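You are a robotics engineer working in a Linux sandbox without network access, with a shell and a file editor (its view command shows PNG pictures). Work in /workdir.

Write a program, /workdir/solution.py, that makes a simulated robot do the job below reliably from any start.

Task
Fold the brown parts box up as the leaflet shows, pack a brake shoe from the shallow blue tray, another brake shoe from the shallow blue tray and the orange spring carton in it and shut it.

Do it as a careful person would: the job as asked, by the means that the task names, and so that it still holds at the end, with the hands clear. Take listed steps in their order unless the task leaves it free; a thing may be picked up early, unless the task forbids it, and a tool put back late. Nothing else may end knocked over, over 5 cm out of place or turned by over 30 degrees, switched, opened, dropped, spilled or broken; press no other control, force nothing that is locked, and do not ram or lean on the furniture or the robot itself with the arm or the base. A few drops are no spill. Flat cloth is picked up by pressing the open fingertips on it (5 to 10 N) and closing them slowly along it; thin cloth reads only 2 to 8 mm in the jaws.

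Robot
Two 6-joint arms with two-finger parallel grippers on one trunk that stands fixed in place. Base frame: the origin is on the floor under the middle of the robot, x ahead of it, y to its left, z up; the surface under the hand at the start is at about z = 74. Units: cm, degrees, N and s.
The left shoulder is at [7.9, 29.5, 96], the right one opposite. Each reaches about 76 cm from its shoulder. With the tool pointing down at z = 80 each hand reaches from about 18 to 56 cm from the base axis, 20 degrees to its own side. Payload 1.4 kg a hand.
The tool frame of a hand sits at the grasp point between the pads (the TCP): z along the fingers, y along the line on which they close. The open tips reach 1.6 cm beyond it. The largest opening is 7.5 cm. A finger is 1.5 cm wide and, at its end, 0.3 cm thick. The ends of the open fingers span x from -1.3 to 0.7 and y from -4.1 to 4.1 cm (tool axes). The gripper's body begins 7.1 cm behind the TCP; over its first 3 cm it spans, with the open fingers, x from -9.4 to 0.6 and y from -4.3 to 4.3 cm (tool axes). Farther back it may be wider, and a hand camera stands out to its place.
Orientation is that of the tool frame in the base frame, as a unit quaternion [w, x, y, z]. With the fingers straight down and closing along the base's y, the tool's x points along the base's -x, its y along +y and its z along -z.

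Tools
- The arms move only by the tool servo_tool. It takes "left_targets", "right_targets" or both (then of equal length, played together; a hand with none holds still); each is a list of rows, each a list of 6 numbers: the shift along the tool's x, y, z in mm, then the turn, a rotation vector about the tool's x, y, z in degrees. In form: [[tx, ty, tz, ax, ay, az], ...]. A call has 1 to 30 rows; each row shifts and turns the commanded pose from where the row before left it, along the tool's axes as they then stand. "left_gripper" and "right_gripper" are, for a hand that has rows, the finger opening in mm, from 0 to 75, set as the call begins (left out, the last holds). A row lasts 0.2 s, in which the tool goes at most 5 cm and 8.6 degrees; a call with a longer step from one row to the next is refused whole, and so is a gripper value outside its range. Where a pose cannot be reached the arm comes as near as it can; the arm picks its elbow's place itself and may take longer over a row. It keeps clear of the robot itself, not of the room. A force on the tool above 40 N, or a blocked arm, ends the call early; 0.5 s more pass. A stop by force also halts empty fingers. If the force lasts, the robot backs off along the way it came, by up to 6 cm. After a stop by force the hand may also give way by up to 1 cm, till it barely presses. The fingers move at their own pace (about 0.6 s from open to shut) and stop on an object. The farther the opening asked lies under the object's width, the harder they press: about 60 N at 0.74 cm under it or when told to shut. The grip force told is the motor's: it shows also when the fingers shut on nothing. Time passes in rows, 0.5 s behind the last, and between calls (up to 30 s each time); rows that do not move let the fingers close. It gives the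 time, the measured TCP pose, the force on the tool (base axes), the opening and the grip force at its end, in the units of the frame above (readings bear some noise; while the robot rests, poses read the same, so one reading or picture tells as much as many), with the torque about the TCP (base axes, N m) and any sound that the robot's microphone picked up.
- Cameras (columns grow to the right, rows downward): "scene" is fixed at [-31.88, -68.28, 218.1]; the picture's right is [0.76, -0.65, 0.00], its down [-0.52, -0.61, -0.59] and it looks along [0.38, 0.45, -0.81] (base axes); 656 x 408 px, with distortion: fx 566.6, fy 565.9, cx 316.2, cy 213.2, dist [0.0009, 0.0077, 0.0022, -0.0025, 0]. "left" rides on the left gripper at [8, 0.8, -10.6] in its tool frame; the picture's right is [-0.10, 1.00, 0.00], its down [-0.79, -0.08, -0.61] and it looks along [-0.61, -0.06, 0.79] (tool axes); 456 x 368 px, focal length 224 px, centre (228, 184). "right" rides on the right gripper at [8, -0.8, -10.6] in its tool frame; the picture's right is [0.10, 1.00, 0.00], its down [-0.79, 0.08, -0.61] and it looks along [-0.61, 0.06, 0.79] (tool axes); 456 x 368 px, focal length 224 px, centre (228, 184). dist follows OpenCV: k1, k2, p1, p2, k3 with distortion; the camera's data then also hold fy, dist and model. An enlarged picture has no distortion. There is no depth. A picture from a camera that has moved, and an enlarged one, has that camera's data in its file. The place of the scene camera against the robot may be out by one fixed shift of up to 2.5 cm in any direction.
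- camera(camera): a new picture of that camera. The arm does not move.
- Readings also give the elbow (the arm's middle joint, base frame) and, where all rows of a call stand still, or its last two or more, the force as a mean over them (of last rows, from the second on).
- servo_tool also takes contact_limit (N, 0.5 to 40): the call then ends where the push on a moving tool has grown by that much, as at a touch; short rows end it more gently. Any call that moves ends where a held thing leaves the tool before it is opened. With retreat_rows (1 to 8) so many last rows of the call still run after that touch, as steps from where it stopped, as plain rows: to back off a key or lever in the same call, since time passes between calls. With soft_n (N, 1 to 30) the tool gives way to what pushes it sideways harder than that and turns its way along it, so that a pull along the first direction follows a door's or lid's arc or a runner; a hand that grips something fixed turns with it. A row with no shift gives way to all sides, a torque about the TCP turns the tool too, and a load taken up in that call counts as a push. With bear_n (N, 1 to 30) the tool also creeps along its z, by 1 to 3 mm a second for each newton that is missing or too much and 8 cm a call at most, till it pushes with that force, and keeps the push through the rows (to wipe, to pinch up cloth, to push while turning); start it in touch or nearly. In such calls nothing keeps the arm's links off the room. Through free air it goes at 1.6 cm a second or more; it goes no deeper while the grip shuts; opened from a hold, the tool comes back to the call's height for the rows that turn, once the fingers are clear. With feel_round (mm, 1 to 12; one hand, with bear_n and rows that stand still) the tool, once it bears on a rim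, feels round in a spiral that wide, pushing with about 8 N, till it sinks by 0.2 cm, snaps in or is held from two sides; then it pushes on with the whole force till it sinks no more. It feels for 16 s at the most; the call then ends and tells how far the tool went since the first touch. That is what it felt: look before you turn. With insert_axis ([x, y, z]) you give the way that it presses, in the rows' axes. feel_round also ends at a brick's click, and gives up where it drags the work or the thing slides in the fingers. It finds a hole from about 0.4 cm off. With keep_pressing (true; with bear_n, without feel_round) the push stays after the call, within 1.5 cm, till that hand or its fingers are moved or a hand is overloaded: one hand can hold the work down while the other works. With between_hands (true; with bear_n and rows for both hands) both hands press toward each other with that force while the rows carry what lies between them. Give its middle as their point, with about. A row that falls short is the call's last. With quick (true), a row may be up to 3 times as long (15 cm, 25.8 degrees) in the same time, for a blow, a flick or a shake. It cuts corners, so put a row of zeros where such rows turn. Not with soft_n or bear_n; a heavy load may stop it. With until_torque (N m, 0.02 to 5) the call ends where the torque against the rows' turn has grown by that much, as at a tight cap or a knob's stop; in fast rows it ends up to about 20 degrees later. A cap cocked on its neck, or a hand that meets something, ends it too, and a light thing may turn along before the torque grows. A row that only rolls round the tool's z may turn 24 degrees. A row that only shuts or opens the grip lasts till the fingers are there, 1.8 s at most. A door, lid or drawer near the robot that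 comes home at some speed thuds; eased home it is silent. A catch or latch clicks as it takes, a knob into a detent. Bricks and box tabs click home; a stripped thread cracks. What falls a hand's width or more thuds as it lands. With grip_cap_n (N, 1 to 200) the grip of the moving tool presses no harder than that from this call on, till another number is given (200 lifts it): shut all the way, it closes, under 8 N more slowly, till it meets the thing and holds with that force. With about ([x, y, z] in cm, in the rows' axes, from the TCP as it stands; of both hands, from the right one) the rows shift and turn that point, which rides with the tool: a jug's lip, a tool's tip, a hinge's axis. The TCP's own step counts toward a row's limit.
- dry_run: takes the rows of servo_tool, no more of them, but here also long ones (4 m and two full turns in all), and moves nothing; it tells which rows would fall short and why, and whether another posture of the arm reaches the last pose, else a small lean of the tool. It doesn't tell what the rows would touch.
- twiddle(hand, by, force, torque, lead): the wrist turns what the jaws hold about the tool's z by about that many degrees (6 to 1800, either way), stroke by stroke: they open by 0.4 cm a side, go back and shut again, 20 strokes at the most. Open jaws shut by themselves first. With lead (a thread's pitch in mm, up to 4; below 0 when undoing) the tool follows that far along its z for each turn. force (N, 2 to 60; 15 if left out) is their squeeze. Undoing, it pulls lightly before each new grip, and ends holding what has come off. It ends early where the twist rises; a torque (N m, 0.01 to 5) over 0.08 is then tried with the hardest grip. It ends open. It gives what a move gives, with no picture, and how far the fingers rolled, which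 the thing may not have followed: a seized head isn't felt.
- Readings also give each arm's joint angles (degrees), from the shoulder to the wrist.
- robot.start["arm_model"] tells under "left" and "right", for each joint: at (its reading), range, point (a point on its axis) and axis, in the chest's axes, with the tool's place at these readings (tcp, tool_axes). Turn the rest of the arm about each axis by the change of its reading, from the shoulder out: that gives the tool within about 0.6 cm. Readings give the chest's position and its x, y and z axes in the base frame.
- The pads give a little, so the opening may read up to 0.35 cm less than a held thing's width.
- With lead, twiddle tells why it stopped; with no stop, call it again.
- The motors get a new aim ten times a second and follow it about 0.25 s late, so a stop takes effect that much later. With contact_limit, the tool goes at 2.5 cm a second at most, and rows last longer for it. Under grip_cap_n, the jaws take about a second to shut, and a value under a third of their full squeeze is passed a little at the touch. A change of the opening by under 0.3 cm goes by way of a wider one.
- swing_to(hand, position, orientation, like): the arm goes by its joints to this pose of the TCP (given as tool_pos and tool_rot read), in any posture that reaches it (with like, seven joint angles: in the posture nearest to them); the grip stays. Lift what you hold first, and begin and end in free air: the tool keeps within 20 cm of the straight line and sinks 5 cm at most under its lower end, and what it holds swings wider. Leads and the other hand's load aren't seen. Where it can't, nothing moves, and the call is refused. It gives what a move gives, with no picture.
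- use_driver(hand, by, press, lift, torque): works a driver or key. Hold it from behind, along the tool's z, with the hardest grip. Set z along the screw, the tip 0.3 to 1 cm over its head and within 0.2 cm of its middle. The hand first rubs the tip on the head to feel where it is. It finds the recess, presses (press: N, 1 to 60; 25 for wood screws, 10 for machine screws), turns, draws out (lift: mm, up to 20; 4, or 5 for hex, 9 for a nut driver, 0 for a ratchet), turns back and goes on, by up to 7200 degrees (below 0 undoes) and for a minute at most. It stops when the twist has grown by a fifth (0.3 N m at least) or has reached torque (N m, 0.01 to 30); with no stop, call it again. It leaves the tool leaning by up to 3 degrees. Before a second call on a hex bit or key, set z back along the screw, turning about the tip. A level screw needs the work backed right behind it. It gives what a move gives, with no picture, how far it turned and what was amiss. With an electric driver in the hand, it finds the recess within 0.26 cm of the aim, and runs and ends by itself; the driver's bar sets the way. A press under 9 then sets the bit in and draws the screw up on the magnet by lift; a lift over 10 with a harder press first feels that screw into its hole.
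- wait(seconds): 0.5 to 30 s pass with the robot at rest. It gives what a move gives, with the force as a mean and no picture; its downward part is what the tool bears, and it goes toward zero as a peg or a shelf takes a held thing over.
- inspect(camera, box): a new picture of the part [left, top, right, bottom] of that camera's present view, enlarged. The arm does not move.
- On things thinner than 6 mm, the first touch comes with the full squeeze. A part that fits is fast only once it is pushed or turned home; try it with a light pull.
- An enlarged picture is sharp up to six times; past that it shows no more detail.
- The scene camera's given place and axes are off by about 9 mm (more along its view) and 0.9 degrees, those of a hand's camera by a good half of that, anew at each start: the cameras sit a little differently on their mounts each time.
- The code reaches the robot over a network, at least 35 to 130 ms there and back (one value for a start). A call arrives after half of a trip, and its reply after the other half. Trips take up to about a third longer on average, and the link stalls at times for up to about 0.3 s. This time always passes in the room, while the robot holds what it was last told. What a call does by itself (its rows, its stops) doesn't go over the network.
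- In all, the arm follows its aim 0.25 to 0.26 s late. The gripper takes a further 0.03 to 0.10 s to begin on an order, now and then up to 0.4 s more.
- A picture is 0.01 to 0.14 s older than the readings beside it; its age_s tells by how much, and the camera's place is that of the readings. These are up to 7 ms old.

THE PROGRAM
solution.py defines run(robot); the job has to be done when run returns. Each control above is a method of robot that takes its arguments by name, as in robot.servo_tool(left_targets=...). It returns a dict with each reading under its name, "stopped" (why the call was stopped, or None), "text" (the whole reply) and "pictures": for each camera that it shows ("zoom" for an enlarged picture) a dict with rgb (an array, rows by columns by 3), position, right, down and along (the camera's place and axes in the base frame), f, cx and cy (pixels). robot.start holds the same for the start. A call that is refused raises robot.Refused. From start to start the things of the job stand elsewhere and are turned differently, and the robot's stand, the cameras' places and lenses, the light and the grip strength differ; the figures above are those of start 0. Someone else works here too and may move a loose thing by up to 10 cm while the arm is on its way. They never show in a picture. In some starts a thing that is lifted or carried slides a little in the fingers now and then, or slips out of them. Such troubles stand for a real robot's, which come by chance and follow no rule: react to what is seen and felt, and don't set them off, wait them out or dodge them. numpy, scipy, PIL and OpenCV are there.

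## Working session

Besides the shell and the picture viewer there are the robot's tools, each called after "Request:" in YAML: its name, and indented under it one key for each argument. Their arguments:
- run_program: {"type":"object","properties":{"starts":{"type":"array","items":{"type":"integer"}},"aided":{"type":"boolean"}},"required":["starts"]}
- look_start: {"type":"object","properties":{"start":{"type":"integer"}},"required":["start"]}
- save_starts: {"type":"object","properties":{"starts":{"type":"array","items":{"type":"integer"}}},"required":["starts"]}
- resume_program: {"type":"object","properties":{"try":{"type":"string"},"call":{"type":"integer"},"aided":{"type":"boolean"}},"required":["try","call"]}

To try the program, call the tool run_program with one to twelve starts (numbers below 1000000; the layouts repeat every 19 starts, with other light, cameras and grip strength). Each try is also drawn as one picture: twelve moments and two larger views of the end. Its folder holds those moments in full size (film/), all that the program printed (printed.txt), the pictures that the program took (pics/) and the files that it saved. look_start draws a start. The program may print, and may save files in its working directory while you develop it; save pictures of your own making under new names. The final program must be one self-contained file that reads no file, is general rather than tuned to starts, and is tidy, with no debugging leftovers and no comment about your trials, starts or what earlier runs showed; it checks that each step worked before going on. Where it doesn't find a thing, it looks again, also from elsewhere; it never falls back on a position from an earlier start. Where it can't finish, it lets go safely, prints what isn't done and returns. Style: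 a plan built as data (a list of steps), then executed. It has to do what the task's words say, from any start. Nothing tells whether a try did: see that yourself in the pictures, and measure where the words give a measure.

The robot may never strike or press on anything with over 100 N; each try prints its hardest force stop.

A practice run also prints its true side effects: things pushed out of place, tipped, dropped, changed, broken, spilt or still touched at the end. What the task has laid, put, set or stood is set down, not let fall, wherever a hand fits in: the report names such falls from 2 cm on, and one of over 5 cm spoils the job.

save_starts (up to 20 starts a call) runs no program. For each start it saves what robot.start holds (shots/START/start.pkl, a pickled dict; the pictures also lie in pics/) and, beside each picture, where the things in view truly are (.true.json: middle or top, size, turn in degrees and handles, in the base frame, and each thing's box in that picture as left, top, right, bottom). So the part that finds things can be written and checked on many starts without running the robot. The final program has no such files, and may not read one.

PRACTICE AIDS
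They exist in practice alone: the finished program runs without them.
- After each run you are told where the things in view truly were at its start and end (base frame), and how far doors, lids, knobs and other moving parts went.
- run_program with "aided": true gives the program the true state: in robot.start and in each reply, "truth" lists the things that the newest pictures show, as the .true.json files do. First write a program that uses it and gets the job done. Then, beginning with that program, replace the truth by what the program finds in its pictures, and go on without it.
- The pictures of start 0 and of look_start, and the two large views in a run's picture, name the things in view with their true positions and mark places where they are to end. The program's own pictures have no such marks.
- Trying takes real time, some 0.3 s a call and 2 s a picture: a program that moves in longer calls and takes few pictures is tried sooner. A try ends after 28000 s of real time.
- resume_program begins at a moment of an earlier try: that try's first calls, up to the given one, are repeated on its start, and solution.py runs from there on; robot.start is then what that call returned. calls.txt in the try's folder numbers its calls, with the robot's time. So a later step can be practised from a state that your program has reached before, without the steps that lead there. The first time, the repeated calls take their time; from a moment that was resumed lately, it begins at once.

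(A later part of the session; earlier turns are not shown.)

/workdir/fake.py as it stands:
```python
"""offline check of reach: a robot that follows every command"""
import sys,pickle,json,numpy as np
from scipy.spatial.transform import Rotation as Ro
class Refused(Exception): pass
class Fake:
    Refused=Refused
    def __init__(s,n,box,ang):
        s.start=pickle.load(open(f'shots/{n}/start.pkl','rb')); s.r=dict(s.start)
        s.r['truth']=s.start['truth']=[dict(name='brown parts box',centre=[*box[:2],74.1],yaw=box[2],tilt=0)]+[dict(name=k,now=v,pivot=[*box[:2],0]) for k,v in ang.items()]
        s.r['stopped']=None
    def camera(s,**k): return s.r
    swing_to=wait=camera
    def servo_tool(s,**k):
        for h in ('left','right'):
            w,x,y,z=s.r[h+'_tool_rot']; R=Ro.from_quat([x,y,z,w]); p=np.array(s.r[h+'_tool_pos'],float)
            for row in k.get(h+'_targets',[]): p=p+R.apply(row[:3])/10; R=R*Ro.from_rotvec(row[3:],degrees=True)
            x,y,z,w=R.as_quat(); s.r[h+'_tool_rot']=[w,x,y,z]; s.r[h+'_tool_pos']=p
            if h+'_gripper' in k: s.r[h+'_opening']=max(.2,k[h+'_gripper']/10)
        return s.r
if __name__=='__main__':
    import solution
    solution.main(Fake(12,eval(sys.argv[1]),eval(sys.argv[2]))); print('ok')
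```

```bash
cd /workdir && ls
```

```text
__pycache__
exp
fake.py
go.sh
last.sh
lg.sh
log.txt
mk.sh
mont.py
mx.sh
pics
runs
s
shots
solution.py
src
start0
v
```

```bash
cd /workdir && cat s/a_geom.py s/b_arm.py
```

```text
import math
from typing import NamedTuple

import cv2
import numpy as np
from scipy import ndimage, optimize
from scipy.spatial.transform import Rotation

X, Y, UP = np.eye(3)
ZERO = np.zeros(3)
TABLE = 74.0


class Trouble(Exception):
    """A move or a step did not go as planned."""


# ---------------------------------------------------------------- geometry

def sin(degrees):
    return math.sin(math.radians(degrees))


def cos(degrees):
    return math.cos(math.radians(degrees))


def unit(v):
    v = np.asarray(v, float)
    return v / np.linalg.norm(v)


def from_rotvec(degrees):
    return cv2.Rodrigues(np.radians(np.asarray(degrees, float)))[0]


def rotvec(matrix):
    return np.degrees(Rotation.from_matrix(matrix).as_rotvec())


def rot(axis, degrees):
    return from_rotvec(unit(axis) * degrees)


def axes_from(z, x):
    """Tool axes with the fingers along z and the camera's side as near to x as can be."""
    z = unit(z)
    x = unit(np.asarray(x, float) - z * np.dot(x, z))
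    return np.column_stack([x, np.cross(z, x), z])


def wrapped(degrees, period=360):
    return (degrees + period / 2) % period - period / 2


# ---------------------------------------------------------------- kinematics

JOINT_RANGE = np.array([[-148, 173], [-88, 118], [2, 175], [-88, 88], [2, 178], [-118, 118]], float)
STIFFNESS = np.array([1.4, 1.4, 1.4, 0.175, 0.175, 0.175])    # N m a degree
FRICTION_LAG = np.array([0.12, 0.28, 0.28, 0.25, 0.25, 0.12])  # degrees
FLEX = np.array([0, 0.05, 0.01, 0.32, 0.59, 0])                # unread degrees a N m
PLAY = np.array([0, 0.05, 0.28, 0.14, 0.05, 0.31])             # unread degrees
TRUNK_LEAN = from_rotvec([-0.03, -1.07, -0.2])
TRUNK_SHIFT = np.array([-0.07, 0, -0.17])
UPPER_ARM, FOREARM, ELBOW_BEND = 26.4, 25.224, math.atan2(6, 24.5)
TIP = np.array([-0.15, 0, 1.6])


def arm_base(side):
    return np.array([6.0, 30.0 * side, 96.0])


def joints_for(side, position, axes):
    """The joint angles of a tool pose, and how far (degrees) they stay from the arm's limits."""
    wrist = position - 4.40 * axes[:, 0] - 16.62 * axes[:, 2] - arm_base(side)
    yaw = math.atan2(wrist[1], wrist[0])
    out, across = np.array([math.cos(yaw), math.sin(yaw), 0]), np.array([-math.sin(yaw), math.cos(yaw), 0])
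    z = axes[:, 2]
    pitch = math.atan2(z @ out, z[2]) % (2 * math.pi)
    link = out * math.sin(pitch) + UP * math.cos(pitch)
    normal = out * math.cos(pitch) - UP * math.sin(pitch)
    sway = math.asin(np.clip(z @ across, -1, 1))
    roll = math.atan2(axes[:, 0] @ np.cross(z, normal), axes[:, 0] @ normal)
    end = wrist - 7.41 * link
    ahead, above = end @ out - 2.0, end[2]
    span = math.hypot(ahead, above)
    bend = math.acos(np.clip((span ** 2 - UPPER_ARM ** 2 - FOREARM ** 2) / (2 * UPPER_ARM * FOREARM), -1, 1))
    shoulder = math.atan2(ahead, above) - math.atan2(FOREARM * math.sin(bend), UPPER_ARM + FOREARM * math.cos(bend))
    elbow = bend + ELBOW_BEND
    q = np.degrees([-side * yaw, shoulder, elbow, pitch - shoulder - elbow, math.pi / 2 + side * sway, -side * roll])
    return q, min((q - JOINT_RANGE[:, 0]).min(), (JOINT_RANGE[:, 1] - q).min(), (UPPER_ARM + FOREARM - span) * 5)


class Chain:
    """An arm at given joint angles."""

    def __init__(self, side, q):
        yaw, shoulder, elbow, nod, sway, roll = np.radians(
            [-side * q[0], q[1], q[2], q[3], side * (q[4] - 90), -side * q[5]])
        out, across = np.array([math.cos(yaw), math.sin(yaw), 0]), np.array([-math.sin(yaw), math.cos(yaw), 0])

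        def lean(angle):
            return out * math.sin(angle) + UP * math.cos(angle)

        link, normal = lean(shoulder + elbow + nod), lean(shoulder + elbow + nod + math.pi / 2)
        z = link * math.cos(sway) + across * math.sin(sway)
        x = normal * math.cos(roll) + np.cross(z, normal) * math.sin(roll)
        p = np.cumsum([arm_base(side), 2.0 * out, UPPER_ARM * lean(shoulder),
                       FOREARM * lean(shoulder + elbow - ELBOW_BEND), 7.41 * link, ZERO], axis=0)
        self.points = p
        self.hinges = np.array([-side * UP, across, across, across, -side * normal, -side * z])
        self.position = p[5] + 4.40 * x + 16.62 * z
        self.axes = np.column_stack([x, np.cross(z, x), z])
        self.masses = [(1.15, (p[1] + p[2]) / 2), (0.69, p[2] + 0.73 * (p[3] - p[2])),
                       (0.46, p[3] + 6 * link - 4 * normal), (0.37, p[5]), (0.95, p[5] + 7 * z + 0.5 * x)]

    def torques(self, aim):
        """The joint torques (N m) that make the tool push and twist as `aim` asks."""
        levers = self.position + self.axes @ aim.at - self.points
        return np.cross(self.hinges, levers) @ aim.force / 100 + self.hinges @ aim.twist

    def weight(self):
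        torque = np.zeros(6)
        for count, (mass, centre) in enumerate(self.masses, 2):
            lever, hinge = centre - self.points[:count], self.hinges[:count]
            torque[:count] += 0.0981 * mass * (lever[:, 0] * hinge[:, 1] - lever[:, 1] * hinge[:, 0])
        return torque


# ---------------------------------------------------------------- arms

class Aim(NamedTuple):
    """The tool's point `at` is to be at `point`, turned as `axes`, and to bear on the work with `force` and `twist`."""
    point: np.ndarray
    axes: np.ndarray
    at: np.ndarray = TIP
    force: np.ndarray = ZERO
    twist: np.ndarray = ZERO

    def about(self, at):
        return self.point + self.axes @ (at - self.at)

    def shifted(self, by):
        return Aim(self.point + by, self.axes, self.at)

    def pushing(self, force):
        return self._replace(force=np.asarray(force, float))


FREE = Aim(ZERO, np.eye(3))


class Arm:
    """One arm: its errors against the readings, and moves that allow for them and for its soft joints."""

    def __init__(self, robot, name):
        self.robot, self.name = robot, name
        self.side = 1 if name == 'left' else -1
        self.errors = np.zeros(15)  # joint zeros, base shift, camera shift, camera turn
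        self.lag = np.zeros(6)
        self.laden = False
        self.sounds = []
        self.take(robot.start)
        self.command = self.read
        self.aim = self.present()

    def take(self, reply):
        w, x, y, z = reply[self.name + '_tool_rot']
        self.read = np.array(reply[self.name + '_tool_pos'], float), Rotation.from_quat([x, y, z, w]).as_matrix()
        self.opening = reply[self.name + '_opening']
        self.reply = reply

    def unread(self, q, aim=FREE):
        """How far the joints bend under their load without it showing in the readings."""
        chain = Chain(self.side, q)
        load = chain.weight() - chain.torques(aim)
        return load * FLEX + np.tanh(load / 0.1) * PLAY

    def pose_at(self, q, errors):
        chain, base = Chain(self.side, q + errors[:6]), arm_base(self.side)
        return base + TRUNK_LEAN @ (chain.position - base) + TRUNK_SHIFT + errors[6:9], TRUNK_LEAN @ chain.axes

    def joints(self, aim=FREE):
        q = joints_for(self.side, *self.read)[0]
        return q + self.unread(q, aim)

    def present(self, aim=FREE):
        """Where the point of `aim` truly is, under its load."""
        position, axes = self.pose_at(self.joints(aim), self.errors)
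        return Aim(position + axes @ aim.at, axes, aim.at)

    def solve(self, aim):
        """The joint readings at which the tool truly is at `aim`, and their room to the limits."""
        base = arm_base(self.side)
        position = base + TRUNK_LEAN.T @ (aim.about(ZERO) - base - TRUNK_SHIFT - self.errors[6:9])
        q, room = joints_for(self.side, position, TRUNK_LEAN.T @ aim.axes)
        return q - self.errors[:6] - self.unread(q, aim), room

    def path(self, aims, pace):
        """Aims for single rows, easing into the last."""
        last, rows = self.aim, []
        for aim in aims:
            start, turn = last.about(aim.at), rotvec(last.axes.T @ aim.axes)
            count = max(np.linalg.norm(aim.point - start) / pace, np.linalg.norm(turn) / min(7.5, 5 * pace),
                        np.linalg.norm(aim.force - last.force) / 4, 1)
            shares = list(np.arange(1, math.ceil(count) + 1) / math.ceil(count))
            if aim is aims[-1] and pace > 1:
                shares[-1:] = [1 - part * shares[0] for part in (0.4, 0.1, 0)]
            rows += [Aim(start + (aim.point - start) * s, last.axes @ from_rotvec(turn * s), aim.at,
                         last.force + (aim.force - last.force) * s, last.twist + (aim.twist - last.twist) * s)
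                     for s in shares]
            last = aim
        return rows

    def move(self, *aims, pace=3.0, grip=None, cap=200, rest=0):
        """Goes through the aims at `pace` cm a row; `grip` is the opening (cm) and `cap` its force limit."""
        aims = aims or (self.aim,)
        before, poses = self.solve(self.aim)[0], []
        for aim in self.path(aims, pace) + [aims[-1]] * rest:
            q, room = self.solve(aim)
            if room < 0:
                raise Trouble(f'the {self.name} hand cannot reach its place')
            self.lag = np.clip(self.lag + q - before, -FRICTION_LAG, FRICTION_LAG)
            chain = Chain(self.side, q + self.lag + Chain(self.side, q).torques(aim) / STIFFNESS)
            poses.append((chain.position, chain.axes))
            before = q
        self.aim = aims[-1]
        halt = self.play(poses, grip, cap)
        if halt:
            self.recover()
            raise Trouble(f'the {self.name} arm was halted: {halt}')

    def travel(self, goal, *then, height=9.0, grip=None):
        """Rises till the tips are `height` over the table, crosses over by the joints and comes down at `goal`."""
        ends = [Aim(aim.about(TIP), aim.axes) for aim in (self.aim, goal)]
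        ends = [aim.shifted(UP * max(0.0, TABLE + height - aim.point[2])) for aim in ends]
        first, last = (self.solve(aim)[0] for aim in ends)
        count, between = math.ceil(np.abs(last - first).max() / 15), []
        for share in np.arange(1, count) / max(count, 1):
            q = first + (last - first) * share
            position, axes = self.pose_at(q + self.unread(q), self.errors)
            tip = position + axes @ TIP
            tip[2] = ends[0].point[2] + (ends[1].point[2] - ends[0].point[2]) * share
            between.append(Aim(tip, axes))
        self.move(ends[0], *between, ends[1], goal, *then, grip=grip)

    def play(self, poses, grip=None, cap=200):
        """Sends commanded poses as rows; gives the reason if the robot did not play them all."""
        rows = []
        for position, axes in poses:
            start, turned = self.command
            turn = rotvec(turned.T @ axes)
            count = math.ceil(max(np.linalg.norm(position - start) / 4.8, np.linalg.norm(turn) / 8.4, 1))
            for index in range(count):
                shift = (turned @ from_rotvec(turn * index / count)).T @ (position - start) * 10
                rows.append([float(value) / count for value in (*shift, *turn)])
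            self.command = position, axes
        options = {} if grip is None else {self.name + '_gripper': float(np.clip(grip * 10, 0, 75)), 'grip_cap_n': cap}
        for first in range(0, len(rows), 30):
            reply = self.robot.servo_tool(**{self.name + '_targets': rows[first:first + 30]}, **options)
            self.take(reply)
            options = {}
            halt = reply['stopped'] or next((reply[key] for key in reply if 'out of reach' in key), None)
            if halt:
                return halt
        return None

    def recover(self):
        """After a halt the commanded pose is unknown: lifts the hand free and sets it anew."""
        self.command = self.read
        if not self.laden:
            self.play([self.command] * 2, grip=max(3.0, self.opening + 1))
        goal = self.read[0][2] + 2
        for _ in range(4):
            position, axes = self.command
            if self.play([(position + UP * rise, axes) for rise in (1, 2, 3)]) or self.read[0][2] > goal:
                break
        x, y, z, w = Rotation.from_matrix(self.read[1]).as_quat()
        self.command = self.read
        try:
            self.take(self.robot.swing_to(hand=self.name, position=self.read[0].tolist(), orientation=[w, x, y, z]))
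        except self.robot.Refused:
            pass
        self.aim = self.present()
```

```bash
cd /workdir && cat s/c_box.py s/z_dev.py; cat go.sh mx.sh lg.sh
```

```text
# ---------------------------------------------------------------- the box

def mirrored(points):
    return [(-u, v) for u, v in points[::-1]]


def symmetric(points):
    return points + mirrored(points)


# The blank's frame: u toward the right side, v toward the lid, w up from the table.
CARD = 0.3
SIDE = [(9.65, -8.83), (14.75, -8.83), (14.75, 8.83), (9.65, 8.83)]
FRONT_EAR = [(9.97, -8.83), (9.97, -14.74), (13.55, -14.74), (14.55, -12.78), (14.55, -8.83)]
BACK_EAR = [(14.55, 8.83), (14.55, 12.63), (13.55, 14.6), (9.97, 14.6), (9.97, 8.83)]
WING = [(9.25, 14.88), (10.08, 15.05), (10.93, 15.63), (11.78, 16.56), (12.63, 17.88),
        (13.48, 19.58), (13.48, 29.2), (9.25, 30.85)]
SLOT = [(3.48, -8.72), (7.13, -8.72), (7.13, -8.25), (3.48, -8.25)]


class Panel(NamedTuple):
    parent: str
    crease: tuple  # the middle of its crease
    out: tuple     # the way from the crease to its free edge
    outline: list


PANELS = {
    'base': Panel('', (0, 0), (0, 0), symmetric([(9.65, -9.15), (9.65, 9.15)])),
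    'right side': Panel('base', (9.65, 0), (1, 0), SIDE),
    'left side': Panel('base', (-9.65, 0), (-1, 0), mirrored(SIDE)),
    'right front ear': Panel('right side', (12.26, -8.83), (0, -1), FRONT_EAR),
    'left front ear': Panel('left side', (-12.26, -8.83), (0, -1), mirrored(FRONT_EAR)),
    'right back ear': Panel('right side', (12.26, 8.83), (0, 1), BACK_EAR),
    'left back ear': Panel('left side', (-12.26, 8.83), (0, 1), mirrored(BACK_EAR)),
    'front wall': Panel('base', (0, -9.15), (0, -1), symmetric([(9.8, -14.26), (9.8, -9.65), (9.65, -9.15)])),
    'wall top': Panel('front wall', (0, -14.26), (0, -1), symmetric([(9.35, -14.93), (9.35, -14.26)])),
    'inner wall': Panel('wall top', (0, -14.93), (0, -1), symmetric(
        [(3.55, -19.77), (3.75, -20.07), (6.85, -20.07), (7.05, -19.77), (9.05, -19.77), (9.35, -14.93)])),
    'back wall': Panel('base', (0, 9.15), (0, 1), symmetric([(9.65, 9.15), (9.65, 14.26)])),
    'lid': Panel('back wall', (0, 14.26), (0, 1), symmetric([(9.25, 14.26), (9.25, 31.58)])),
    'right lid wing': Panel('lid', (9.25, 22.9), (1, 0), WING),
    'left lid wing': Panel('lid', (-9.25, 22.9), (-1, 0), mirrored(WING)),
    'lid flap': Panel('lid', (0, 31.58), (0, 1), symmetric([(8.7, 31.58), (7.55, 35.8)])),
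}


def depth_of(name):
    panel = PANELS[name]
    return float(np.max((np.array(panel.outline) - panel.crease) @ panel.out))


def rest_after(peak):
    """The angle that a crease springs back to."""
    return max(0.0, 0.65 * (peak - 15.5))


def peak_for(rest):
    return rest / 0.65 + 15.5


class Box:
    """Where the box is believed to lie and how far each crease is folded."""

    def __init__(self, x, y, yaw):
        self.state = dict.fromkeys(list(PANELS)[1:], 0.0)
        self.state.update(x=x, y=y, yaw=yaw)

    def __getitem__(self, key):
        return self.state[key]

    def __setitem__(self, key, value):
        self.state[key] = value

    def way(self, uvw):
        return rot(UP, self['yaw']) @ np.asarray(uvw, float)

    def place(self, uvw):
        return np.array([self['x'], self['y'], TABLE]) + self.way(uvw)

    def local(self, point):
        return rot(UP, -self['yaw']) @ (point - self.place(ZERO))

    def aim(self, uvw, z, x, at=TIP, force=ZERO):
        return Aim(self.place(uvw), axes_from(self.way(z), self.way(x)), np.asarray(at, float), self.way(force))


import pickle
np.set_printoptions(suppress=True,precision=2,linewidth=200)
CAL={7:[[-0.06,0.39,-0.3,-1.37,0.91,0.25,-0.39,-0.21,0.15,-0.03,0.1],[0.61,-0.12,-0.07,0.44,1.94,-1.21,0.26,0.48,-0.28,-0.03,-0.1]],
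8:[[0.5,0.08,0.15,-0.27,2.23,0.83,0.29,-0.19,0.02,0,0],[-0.86,0.11,-0.03,2.62,-2.36,-0.44,0.96,0.02,-0.26,-0.04,0.06]],
12:[[-0.5,-0.13,0.65,-2.25,-1.17,1.52,-0.43,0.32,0.22,0,-0.16],[0.19,0.09,-0.21,0,-0.19,0.19,0.07,-0.05,0.1,0.1,0.03]],
1:[[0.23,-0.32,0.44,-2.53,2.14,1.33,-0.64,-0.2,0.08,0,-0.05],[0.02,-0.06,-0.36,-0.47,-0.49,1.23,-0.2,-0.18,-0.2,0,0.14]]}
SHORT={'right side':'RS','left side':'LS','right front ear':'rfe','left front ear':'lfe','right back ear':'rbe','left back ear':'lbe','front wall':'FW','wall top':'WT','inner wall':'IW','back wall':'BW','lid':'LID','right lid wing':'rw','left lid wing':'lw','lid flap':'flap'}
class Spy:
    """wraps the robot: keeps the newest truth, counts calls"""
    def __init__(self,robot):
        self.r=robot; self.start=robot.start; self.Refused=robot.Refused; self.T={}; self.n=0; self.loud=self.fine=False; self.log=open('log.txt','w'); self.note(robot.start)
    def note(self,r):
        self.now={t['name'].replace('brown parts box ',''):t for t in r.get('truth') or []}; self.T.update(self.now); self.all=r.get('truth')
        for k,v in r.items():
            if 'sound' in k or 'hear' in k: self.say('   SOUND',k,v)
    def say(self,*a):
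        print('[%d]'%self.n,*[round(x,2) if isinstance(x,float) else x for x in a],file=self.log,flush=True)
    def __getattr__(self,k):
        f=getattr(self.r,k)
        def g(**kw):
            r=f(**kw); self.n+=k!='dry_run'; self.note(r)
            if r.get('stopped') or (self.loud and k=='servo_tool'): self.say('   call',k,(r.get('stopped') or '')[:70],*[r[h+'_'+q] for h in ('left','right') if h+'_targets' in kw for q in ('tool_pos','wrist_force','opening')],self.st())
            return r
        return g
    def ang(self,n): return self.T.get(n,{}).get('now',0.0)
    def st(self):
        b=self.T.get('brown parts box')
        if not b: return ''
        return '%s %s t%s '%(b['centre'],b['yaw'],b['tilt'])+' '.join('%s%s=%.0f'%(SHORT[k],'' if k in self.now else '?',t['now']) for k,t in self.T.items() if k in SHORT and abs(t['now'])>1.5)
    def sync(self,box):
        T=self.now
        if 'brown parts box' not in T: return
        b=T['brown parts box']; box['x'],box['y']=b['centre'][:2]; box['yaw']=b['yaw']
        piv={'back wall':(0,9.15),'front wall':(0,-9.15),'left side':(-9.65,0),'right side':(9.65,0)}
        r=sum((complex(*T[k]['pivot'][:2])-complex(*b['centre'][:2]))*complex(*piv[k]).conjugate() for k in piv if k in T)
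        if r: box['yaw']=float(np.clip(np.degrees(np.angle(r)),b['yaw']-.5,b['yaw']+.5))
        for k in SHORT:
            if k in T: box[k]=T[k]['now']
def dev(robot,n):
    spy=Spy(robot); L,R=Arm(spy,'left'),Arm(spy,'right')
    for a,c in zip((L,R),CAL[n]): a.errors[:9]=c[:9]; a.aim=a.present()
    if robot.start['time']>1:
        for a in (L,R): a.recover(); a.aim=a.present()
    box=Box(0,0,0); spy.camera(camera="scene"); spy.sync(box); return spy,L,R,box
def run(robot):
    try: main(robot)
    except Trouble as e:
        import traceback; open('log.txt','a').write('TROUBLE %s %s\n'%(e,[(f.name,f.lineno) for f in traceback.extract_tb(e.__traceback__)])); robot.camera(camera='scene')
    print(' '*3000)
#!/bin/bash
# go.sh exp "(x,y,yaw)" "{angles}"
./mx.sh exp/g0.py $1; python3 fake.py "$2" "$3" 2>&1 | grep -E "^ok|Trouble|Error|, in [a-z]" | cut -c1-200 > /tmp/fk; cat /tmp/fk; grep -q -E "^ok|not over" /tmp/fk || echo 'syntax error here' > solution.py
#!/bin/bash
cat s/a_geom.py s/b_arm.py s/c_box.py s/z_dev.py "$@" > solution.py; python3 -m py_compile solution.py
#!/bin/bash
R=$(ls -dt runs/* | head -1); echo $R; cut -c1-${1:-260} $R/log.txt; grep -v '^ *$' $R/printed.txt | tail -5 | cut -c1-300
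```

```bash
cd /workdir && cat exp/g0.py; echo ------; cat exp/h5.py; echo -----; cat exp/h6.py
```

```text
def look(spy,box,cams=('scene','left')):
    for c in cams: spy.camera(camera=c); spy.sync(box)
class Crease:
    def __init__(s,spy,arm,box,name,along,x,xe,tilt):
        s.spy,s.arm,s.box,s.name,s.x,s.xe,s.tilt=spy,arm,box,name,x,xe,tilt
        p=PANELS[name]; s.out=np.array([*p.out,0.]); s.L=depth_of(name) if name!='wall top' else 5.51; s.h=np.array([*p.crease,0.])+along
        s.sy=np.sign(axes_from(-UP,x)[:,1]@s.out)
    def A(s,r,w,t,y,down=0,inward=0,x=None,box=None):
        return (box or s.box).aim(s.h+s.out*r+UP*w,s.out*sin(t)-UP*cos(t),s.x if x is None else x,(-0.15,s.sy*y,1.6),-down*UP-inward*s.out)
    def where(s):
        a=s.arm; p=s.box.local(a.present(a.aim).point)-s.h; return p@s.out,p[2]
    def S(s,tag):
        a=s.arm; p=s.where(); q=s.box.local(a.aim.point)-s.h
        return '%s:%.0f(o%.2f,g%.0f,F%.0f,e%.1f,%.1f)'%(tag,s.spy.ang(s.name),a.opening,a.reply[a.name+'_grip_force'],np.linalg.norm(a.reply[a.name+'_wrist_force']),p[0]-q@s.out,p[1]-q[2])
    def stroke(s,tmax=50):
        arm,L=s.arm,s.L; a0=s.box[s.name]; ins=.6*(s.name=='wall top'); A=lambda r,*a:s.A(r-ins,*a); e=L*cos(a0)+ins; t0=-2.3; up=1.2+L*sin(a0)
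        cap,P,F=(14,16,2.5) if a0<10 else (11,13,0)
        while arm.solve(A(.1,.25,tmax,-e/2,10))[1]<1.5: tmax-=1
        arm.move(A(e/2,up,t0,0),grip=e+1.6)
        arm.move(A(e/2,.7,t0,0),pace=1); arm.move(A(e/2,.12,t0,0,3),pace=.12,rest=1)
        arm.move(grip=e-.1); y=-arm.opening/2; log=[s.S('touch')]
        arm.move(A(.1,.25,t0,y,P,F),pace=1)
        arm.move(grip=e-2,cap=cap,rest=1); y=-arm.opening/2; log.append(s.S('sq'))
        arm.move(*[A(.1,.25,t,y,min(P+2,7.5/sin(t)),F*max(0,1-t/30)) for t in np.linspace(2,tmax,5)],pace=0.9); log+=[s.S(tmax),s.spy.ang('inner wall')]
        tb=tmax-24
        arm.move(A(.1,.25,tb,y,13),pace=1.4)
        arm.move(A(.1,.25,tb,y,2),A(e/2-1.5,L+1,tb-10,0),grip=e+1)
        look(s.spy,s.box); s.spy.say(s.name,*log,'->',s.box[s.name],s.box['inner wall'])
    def gather(s,D=4):
        arm,A,L=s.arm,s.A,s.L; a0=s.box[s.name]; e=L*cos(a0)
        arm.move(A(e/2,L*sin(a0)+1.2,-2,0),grip=e+1.4)
        arm.move(A(e/2,.2,-2,0,2),pace=1.2); log=[]
        arm.move(grip=0,cap=30,rest=1); log.append(s.S('shut'))
        for k in range(5):
            if arm.opening<0.6: break
            r,w=s.where(); arm.move(A(r/2,w+.5,0,0,D),pace=1); log.append(s.S(k))
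        arm.move(grip=0)
        r,w=s.where(); arm.move(A(0,w-.3,0,0,D),pace=1); log.append(s.S('seat')); s.r=s.where()[1]-.15
        s.spy.say('gather',s.r,*log)
    def take(s):
        arm,A,L=s.arm,s.A,s.L; a0=s.box[s.name]; r=np.interp(a0,(48,62),(1.1,1.7)); e=L*cos(a0); i=r*cos(a0)
        arm.move(A((e+i)/2,L+1.2,0,0),grip=abs(e-i)+2.4); arm.move(A((e+i)/2,r*sin(a0)+.2,0,0),pace=1.5)
        arm.move(grip=0,rest=1); s.r=s.where()[1]-.15; s.spy.say('take',s.r,s.S('shut'))
    def carry(s,x,y,yaw):
        s.box.state.update(x=x,y=y,yaw=yaw); s.arm.move(s.A(0,s.r+.25,0,0),pace=1.5)
    def tiltnow(s):
        z=s.arm.present(s.arm.aim).axes[:,2]; return math.degrees(math.atan2(z@s.box.way(s.out),-z[2]))
    def roll(s,peak,M=.85,wait=0):
        arm,A,r=s.arm,s.A,s.r; top=peak-90; ax=s.box.way(np.cross(s.out,UP))
        P=lambda t,D,M,d: A(d-r*sin(t),.15+r*cos(t),t,0,D)._replace(twist=ax*M)
        d=0
        while arm.solve(P(top+6,5,M,d))[1]<1 and d<14: d+=.5
        log=['slide',d]
        arm.move(*[P(top*f,2+(9*M-2)*f*f,M*(.25+.75*f),d*min(1,f*1.8)) for f in np.linspace(0,1,10)[1:]],pace=1.4,rest=1); log+=[s.S('t%.1f'%s.tiltnow())]
        if wait: s.spy.wait(seconds=wait)
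        s.spy.say('roll',*log,wait,s.spy.ang(s.name))
        arm.move(*[P(top*f,2+2*f,.4*f,d*min(1,f*1.8)) for f in np.linspace(1,0,9)[1:]],pace=1.5)
    def release(s):
        s.arm.move(s.A(0,s.r+.5,0,0),s.A(0,8,0,0),grip=3,pace=1.5); look(s.spy,s.box); s.spy.say('  ->',s.spy.st())
    def fold(s,peak,M=.85,to=None,wait=8):
        s.arm.travel(s.A(1,9,0,0)); look(s.spy,s.box)
        for k in range(9):
            a=s.box[s.name]
            if a<28: s.stroke(); continue
            s.gather() if a<45 else s.take()
            if to: s.carry(*to)
            good=1.2<s.r<2.3 or peak<=120
            if peak>90: s.roll(peak if good else 118,M if good else min(M,.4),wait*good)
            s.release()
            if good: break

def hold(arm,box,uv,z,P,x=None,o=7.5):
    A=lambda up,P=0: box.aim((*uv,.3+up),z,-UP+0*X if x is None else x,TIP,-P*UP)
    arm.travel(A(.6),grip=o); arm.move(A(0,3),A(0,P),pace=.12)
def unhold(arm,up=9):
    arm.move(arm.aim.pushing(ZERO),arm.aim.shifted(UP*up))
def ear(spy,arm,box,name,peak,wait=8):
    p=PANELS[name]; su,sv=np.sign(p.crease); far=su>0; rho=4.6 if far else 3.2 if arm.side>0 else 3.8; tl=0 if arm.side>0 else 15
    def A(a,w,D=0,side=86):
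        T=rot(Y,su*(90-side)); d=T@np.array([-su*sin(a),sv*cos(a),0]); up=T@UP
        return box.aim(np.array([su*9.65,sv*8.83,.15])+up*w+d*rho,d*sin(tl)-up*cos(tl),d if far else -d,TIP,-D*UP)
    for k in range(3):
        a0=a1=box[name]
        while arm.solve(A(a0,2.5))[1]<7: a0+=2
        arm.travel(A(a0,2.5).shifted(A(a1,2.5,0,box[p.parent]).point-A(a0,2.5).point),grip=3.5+(a0-a1)/20,height=7.5); arm.move(grip=0,rest=1)
        last=a0-a1<15; top=peak if last else 2*a0+22; g=spy.st()[:30]
        arm.move(*[A(a,2.5,2) for a in np.linspace(a0,top,12)],rest=1)
        if last: spy.wait(seconds=wait)
        pk=spy.ang(name); end=top*.58 if last else max(a0,top*.5)
        arm.move(*[A(a,2.5) for a in np.linspace(top,end,6)[1:]]); arm.move(A(end,2.8),A(end,7.5),grip=2,pace=1.5)
        look(spy,box); spy.say(name,g,a0,pk,'->',spy.st())
        if last: break

def on_wall(f,b,s,beta=12):
    d=lambda a: np.array([0,-cos(a),sin(a)])
    n=np.array([0,sin(f+b),cos(f+b)])
    return np.array([0,-9.15,.15])+5.11*d(f)+.67*d(f+min(beta,b/2))+s*d(f+b)-.15*n, n
class Front:
    def __init__(s,spy,L,R,box): s.spy,s.L,s.R,s.box=spy,L,R,box
    def W(s,f,b,r,t,N,y=0,down=0,beta=12):
        p,n=on_wall(f,b,r,beta); return s.box.aim(p,(.42*(y>0),sin(t),-cos(t)),-X,(.4 if y else -.15,y,1.6),n*N-UP*down)
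    def S(s,tag):
        R,box=s.R,s.box; s.spy.say(tag,box.local(R.present(R.aim).point),box.local(R.present(R.aim).point)-box.local(R.aim.point),R.opening,s.spy.st())
    def lift(s):
        R,box,W=s.R,s.box,s.W
        T=lambda v,w,P=0: box.aim((0,v,w),(0,sin(48),-cos(48)),-X,TIP,-P*UP)
        R.travel(T(-22,1.5),grip=0); R.move(T(-21,.55),T(-18.5,.55),pace=.8)
        b0=box['inner wall']+box['wall top']
        R.move(*[W(f,b0+5+f/5,3.6,50,3) for f in (5,15,30)],*[W(f,b0+5+f/5,3.6,50,4) for f in (45,60,75,90)],pace=1.1); s.S(90)
        R.move(W(70,b0+12,3.6,50,2),W(45,b0,3.6,50,0),W(25,b0,3.6,50,0),pace=1.5); look(s.spy,box); s.S('free')
    def over(s,r=3.6):
        R,box,W=s.R,s.box,s.W
        f0=box['front wall']; b0=box['inner wall']+box['wall top']; y=2.35
        R.move(W(f0-14,b0,r,40,0,y)); R.move(grip=4.5)
        R.move(W(f0,b0,r,40,0,y),W((f0+92)/2,b0+10,r,35,2.5,y),W(92,b0+20,r,30,4,y),W(92,65,r,25,7,y),pace=1); s.S('up')
        R.move(W(92,90,r,20,9,y),pace=1); s.S(90)
        R.move(W(92,120,r,12,0,y,10),pace=1); s.S(120)
    def pinch(s):
        R,box=s.R,s.box; R.move(grip=0,rest=2); s.S('pinch')
        G=lambda w,D=0,x=.3: box.aim((0,-9.15+x,w),(.42,0,-1),-X,(.4,0,1.6),-D*UP)
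        w=box.local(R.present().point)[2]; R.move(G(w),pace=1); s.S('upright')
        R.move(grip=2.6); s.S('eased'); R.move(G(1.3,6,1.1),pace=1); s.S('deeper'); R.move(G(1.3),pace=1)
        R.move(grip=0,rest=2); s.S('pinch'); s.spy.wait(seconds=5); s.S('held')
------
def main(robot):
    spy,L,R,box=dev(robot,12)
    R.travel(Aim(np.array([25.,-35,92]),axes_from(-UP,-X))); look(spy,box)
    C=lambda n,along=0*Y,x=-Y: Crease(spy,L,box,n,along,x,-X,54)
    C('right side').fold(90,to=(40,22,0))
    C('left side').fold(153,to=(39,22,0))
    C('right side').fold(154,to=(38,22,0))
    c=C('inner wall',x=-X); L.travel(c.A(1,9,0,0)); look(spy,box)
    for k in range(3):
        if box['inner wall']<12: c.stroke()
    L.travel(box.aim((0,5,12),-UP,-X)); look(spy,box,('scene','left')); spy.say('CHECKPOINT')
    hold(R,box,(-7.3,-14.2),(0.3,.78,-1),7,o=0)
    for n in ('right back ear','left back ear','right front ear'): ear(spy,L,box,n,148)
    unhold(R,4); R.travel(Aim(np.array([33.,-6,86]),axes_from(-UP,-X))); look(spy,box,('scene','right'))
    hold(L,box,(0,3.5),(0,-sin(35),-cos(35)),12)
    ear(spy,R,box,'left front ear',150)
    unhold(L,2); look(spy,box); spy.say('CHECKPOINT')
    hold(L,box,(0,3.5),(0,-sin(30),-cos(30)),16)
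    F=Front(spy,L,R,box); F.lift(); F.over(); F.pinch(); unhold(L,4); look(spy,box,('scene','right','left'))
-----
def main(robot):
    spy,L,R,box=dev(robot,12)
    R.travel(Aim(np.array([25.,-35,92]),axes_from(-UP,-X))); look(spy,box)
    C=lambda n,along=0*Y,x=-Y: Crease(spy,L,box,n,along,x,-X,54)
    L.travel(box.aim((0,5,12),-UP,-X)); look(spy,box,('scene','left')); spy.say('CHECKPOINT')
    hold(R,box,(-7.3,-14.2),(0.3,.78,-1),7,o=0)
    spy.fine=1; ear(spy,L,box,'right front ear',148); spy.fine=0
    unhold(R,4); R.travel(Aim(np.array([33.,-6,86]),axes_from(-UP,-X))); look(spy,box,('scene','right'))
    hold(L,box,(0,3.5),(0,-sin(35),-cos(35)),12)
    ear(spy,R,box,'left front ear',150)
    unhold(L,2); look(spy,box); spy.say('CHECKPOINT')
    hold(L,box,(0,3.5),(0,-sin(30),-cos(30)),16)
    F=Front(spy,L,R,box); F.lift(); F.over(); F.pinch(); unhold(L,4); look(spy,box,('scene','right','left'))
```

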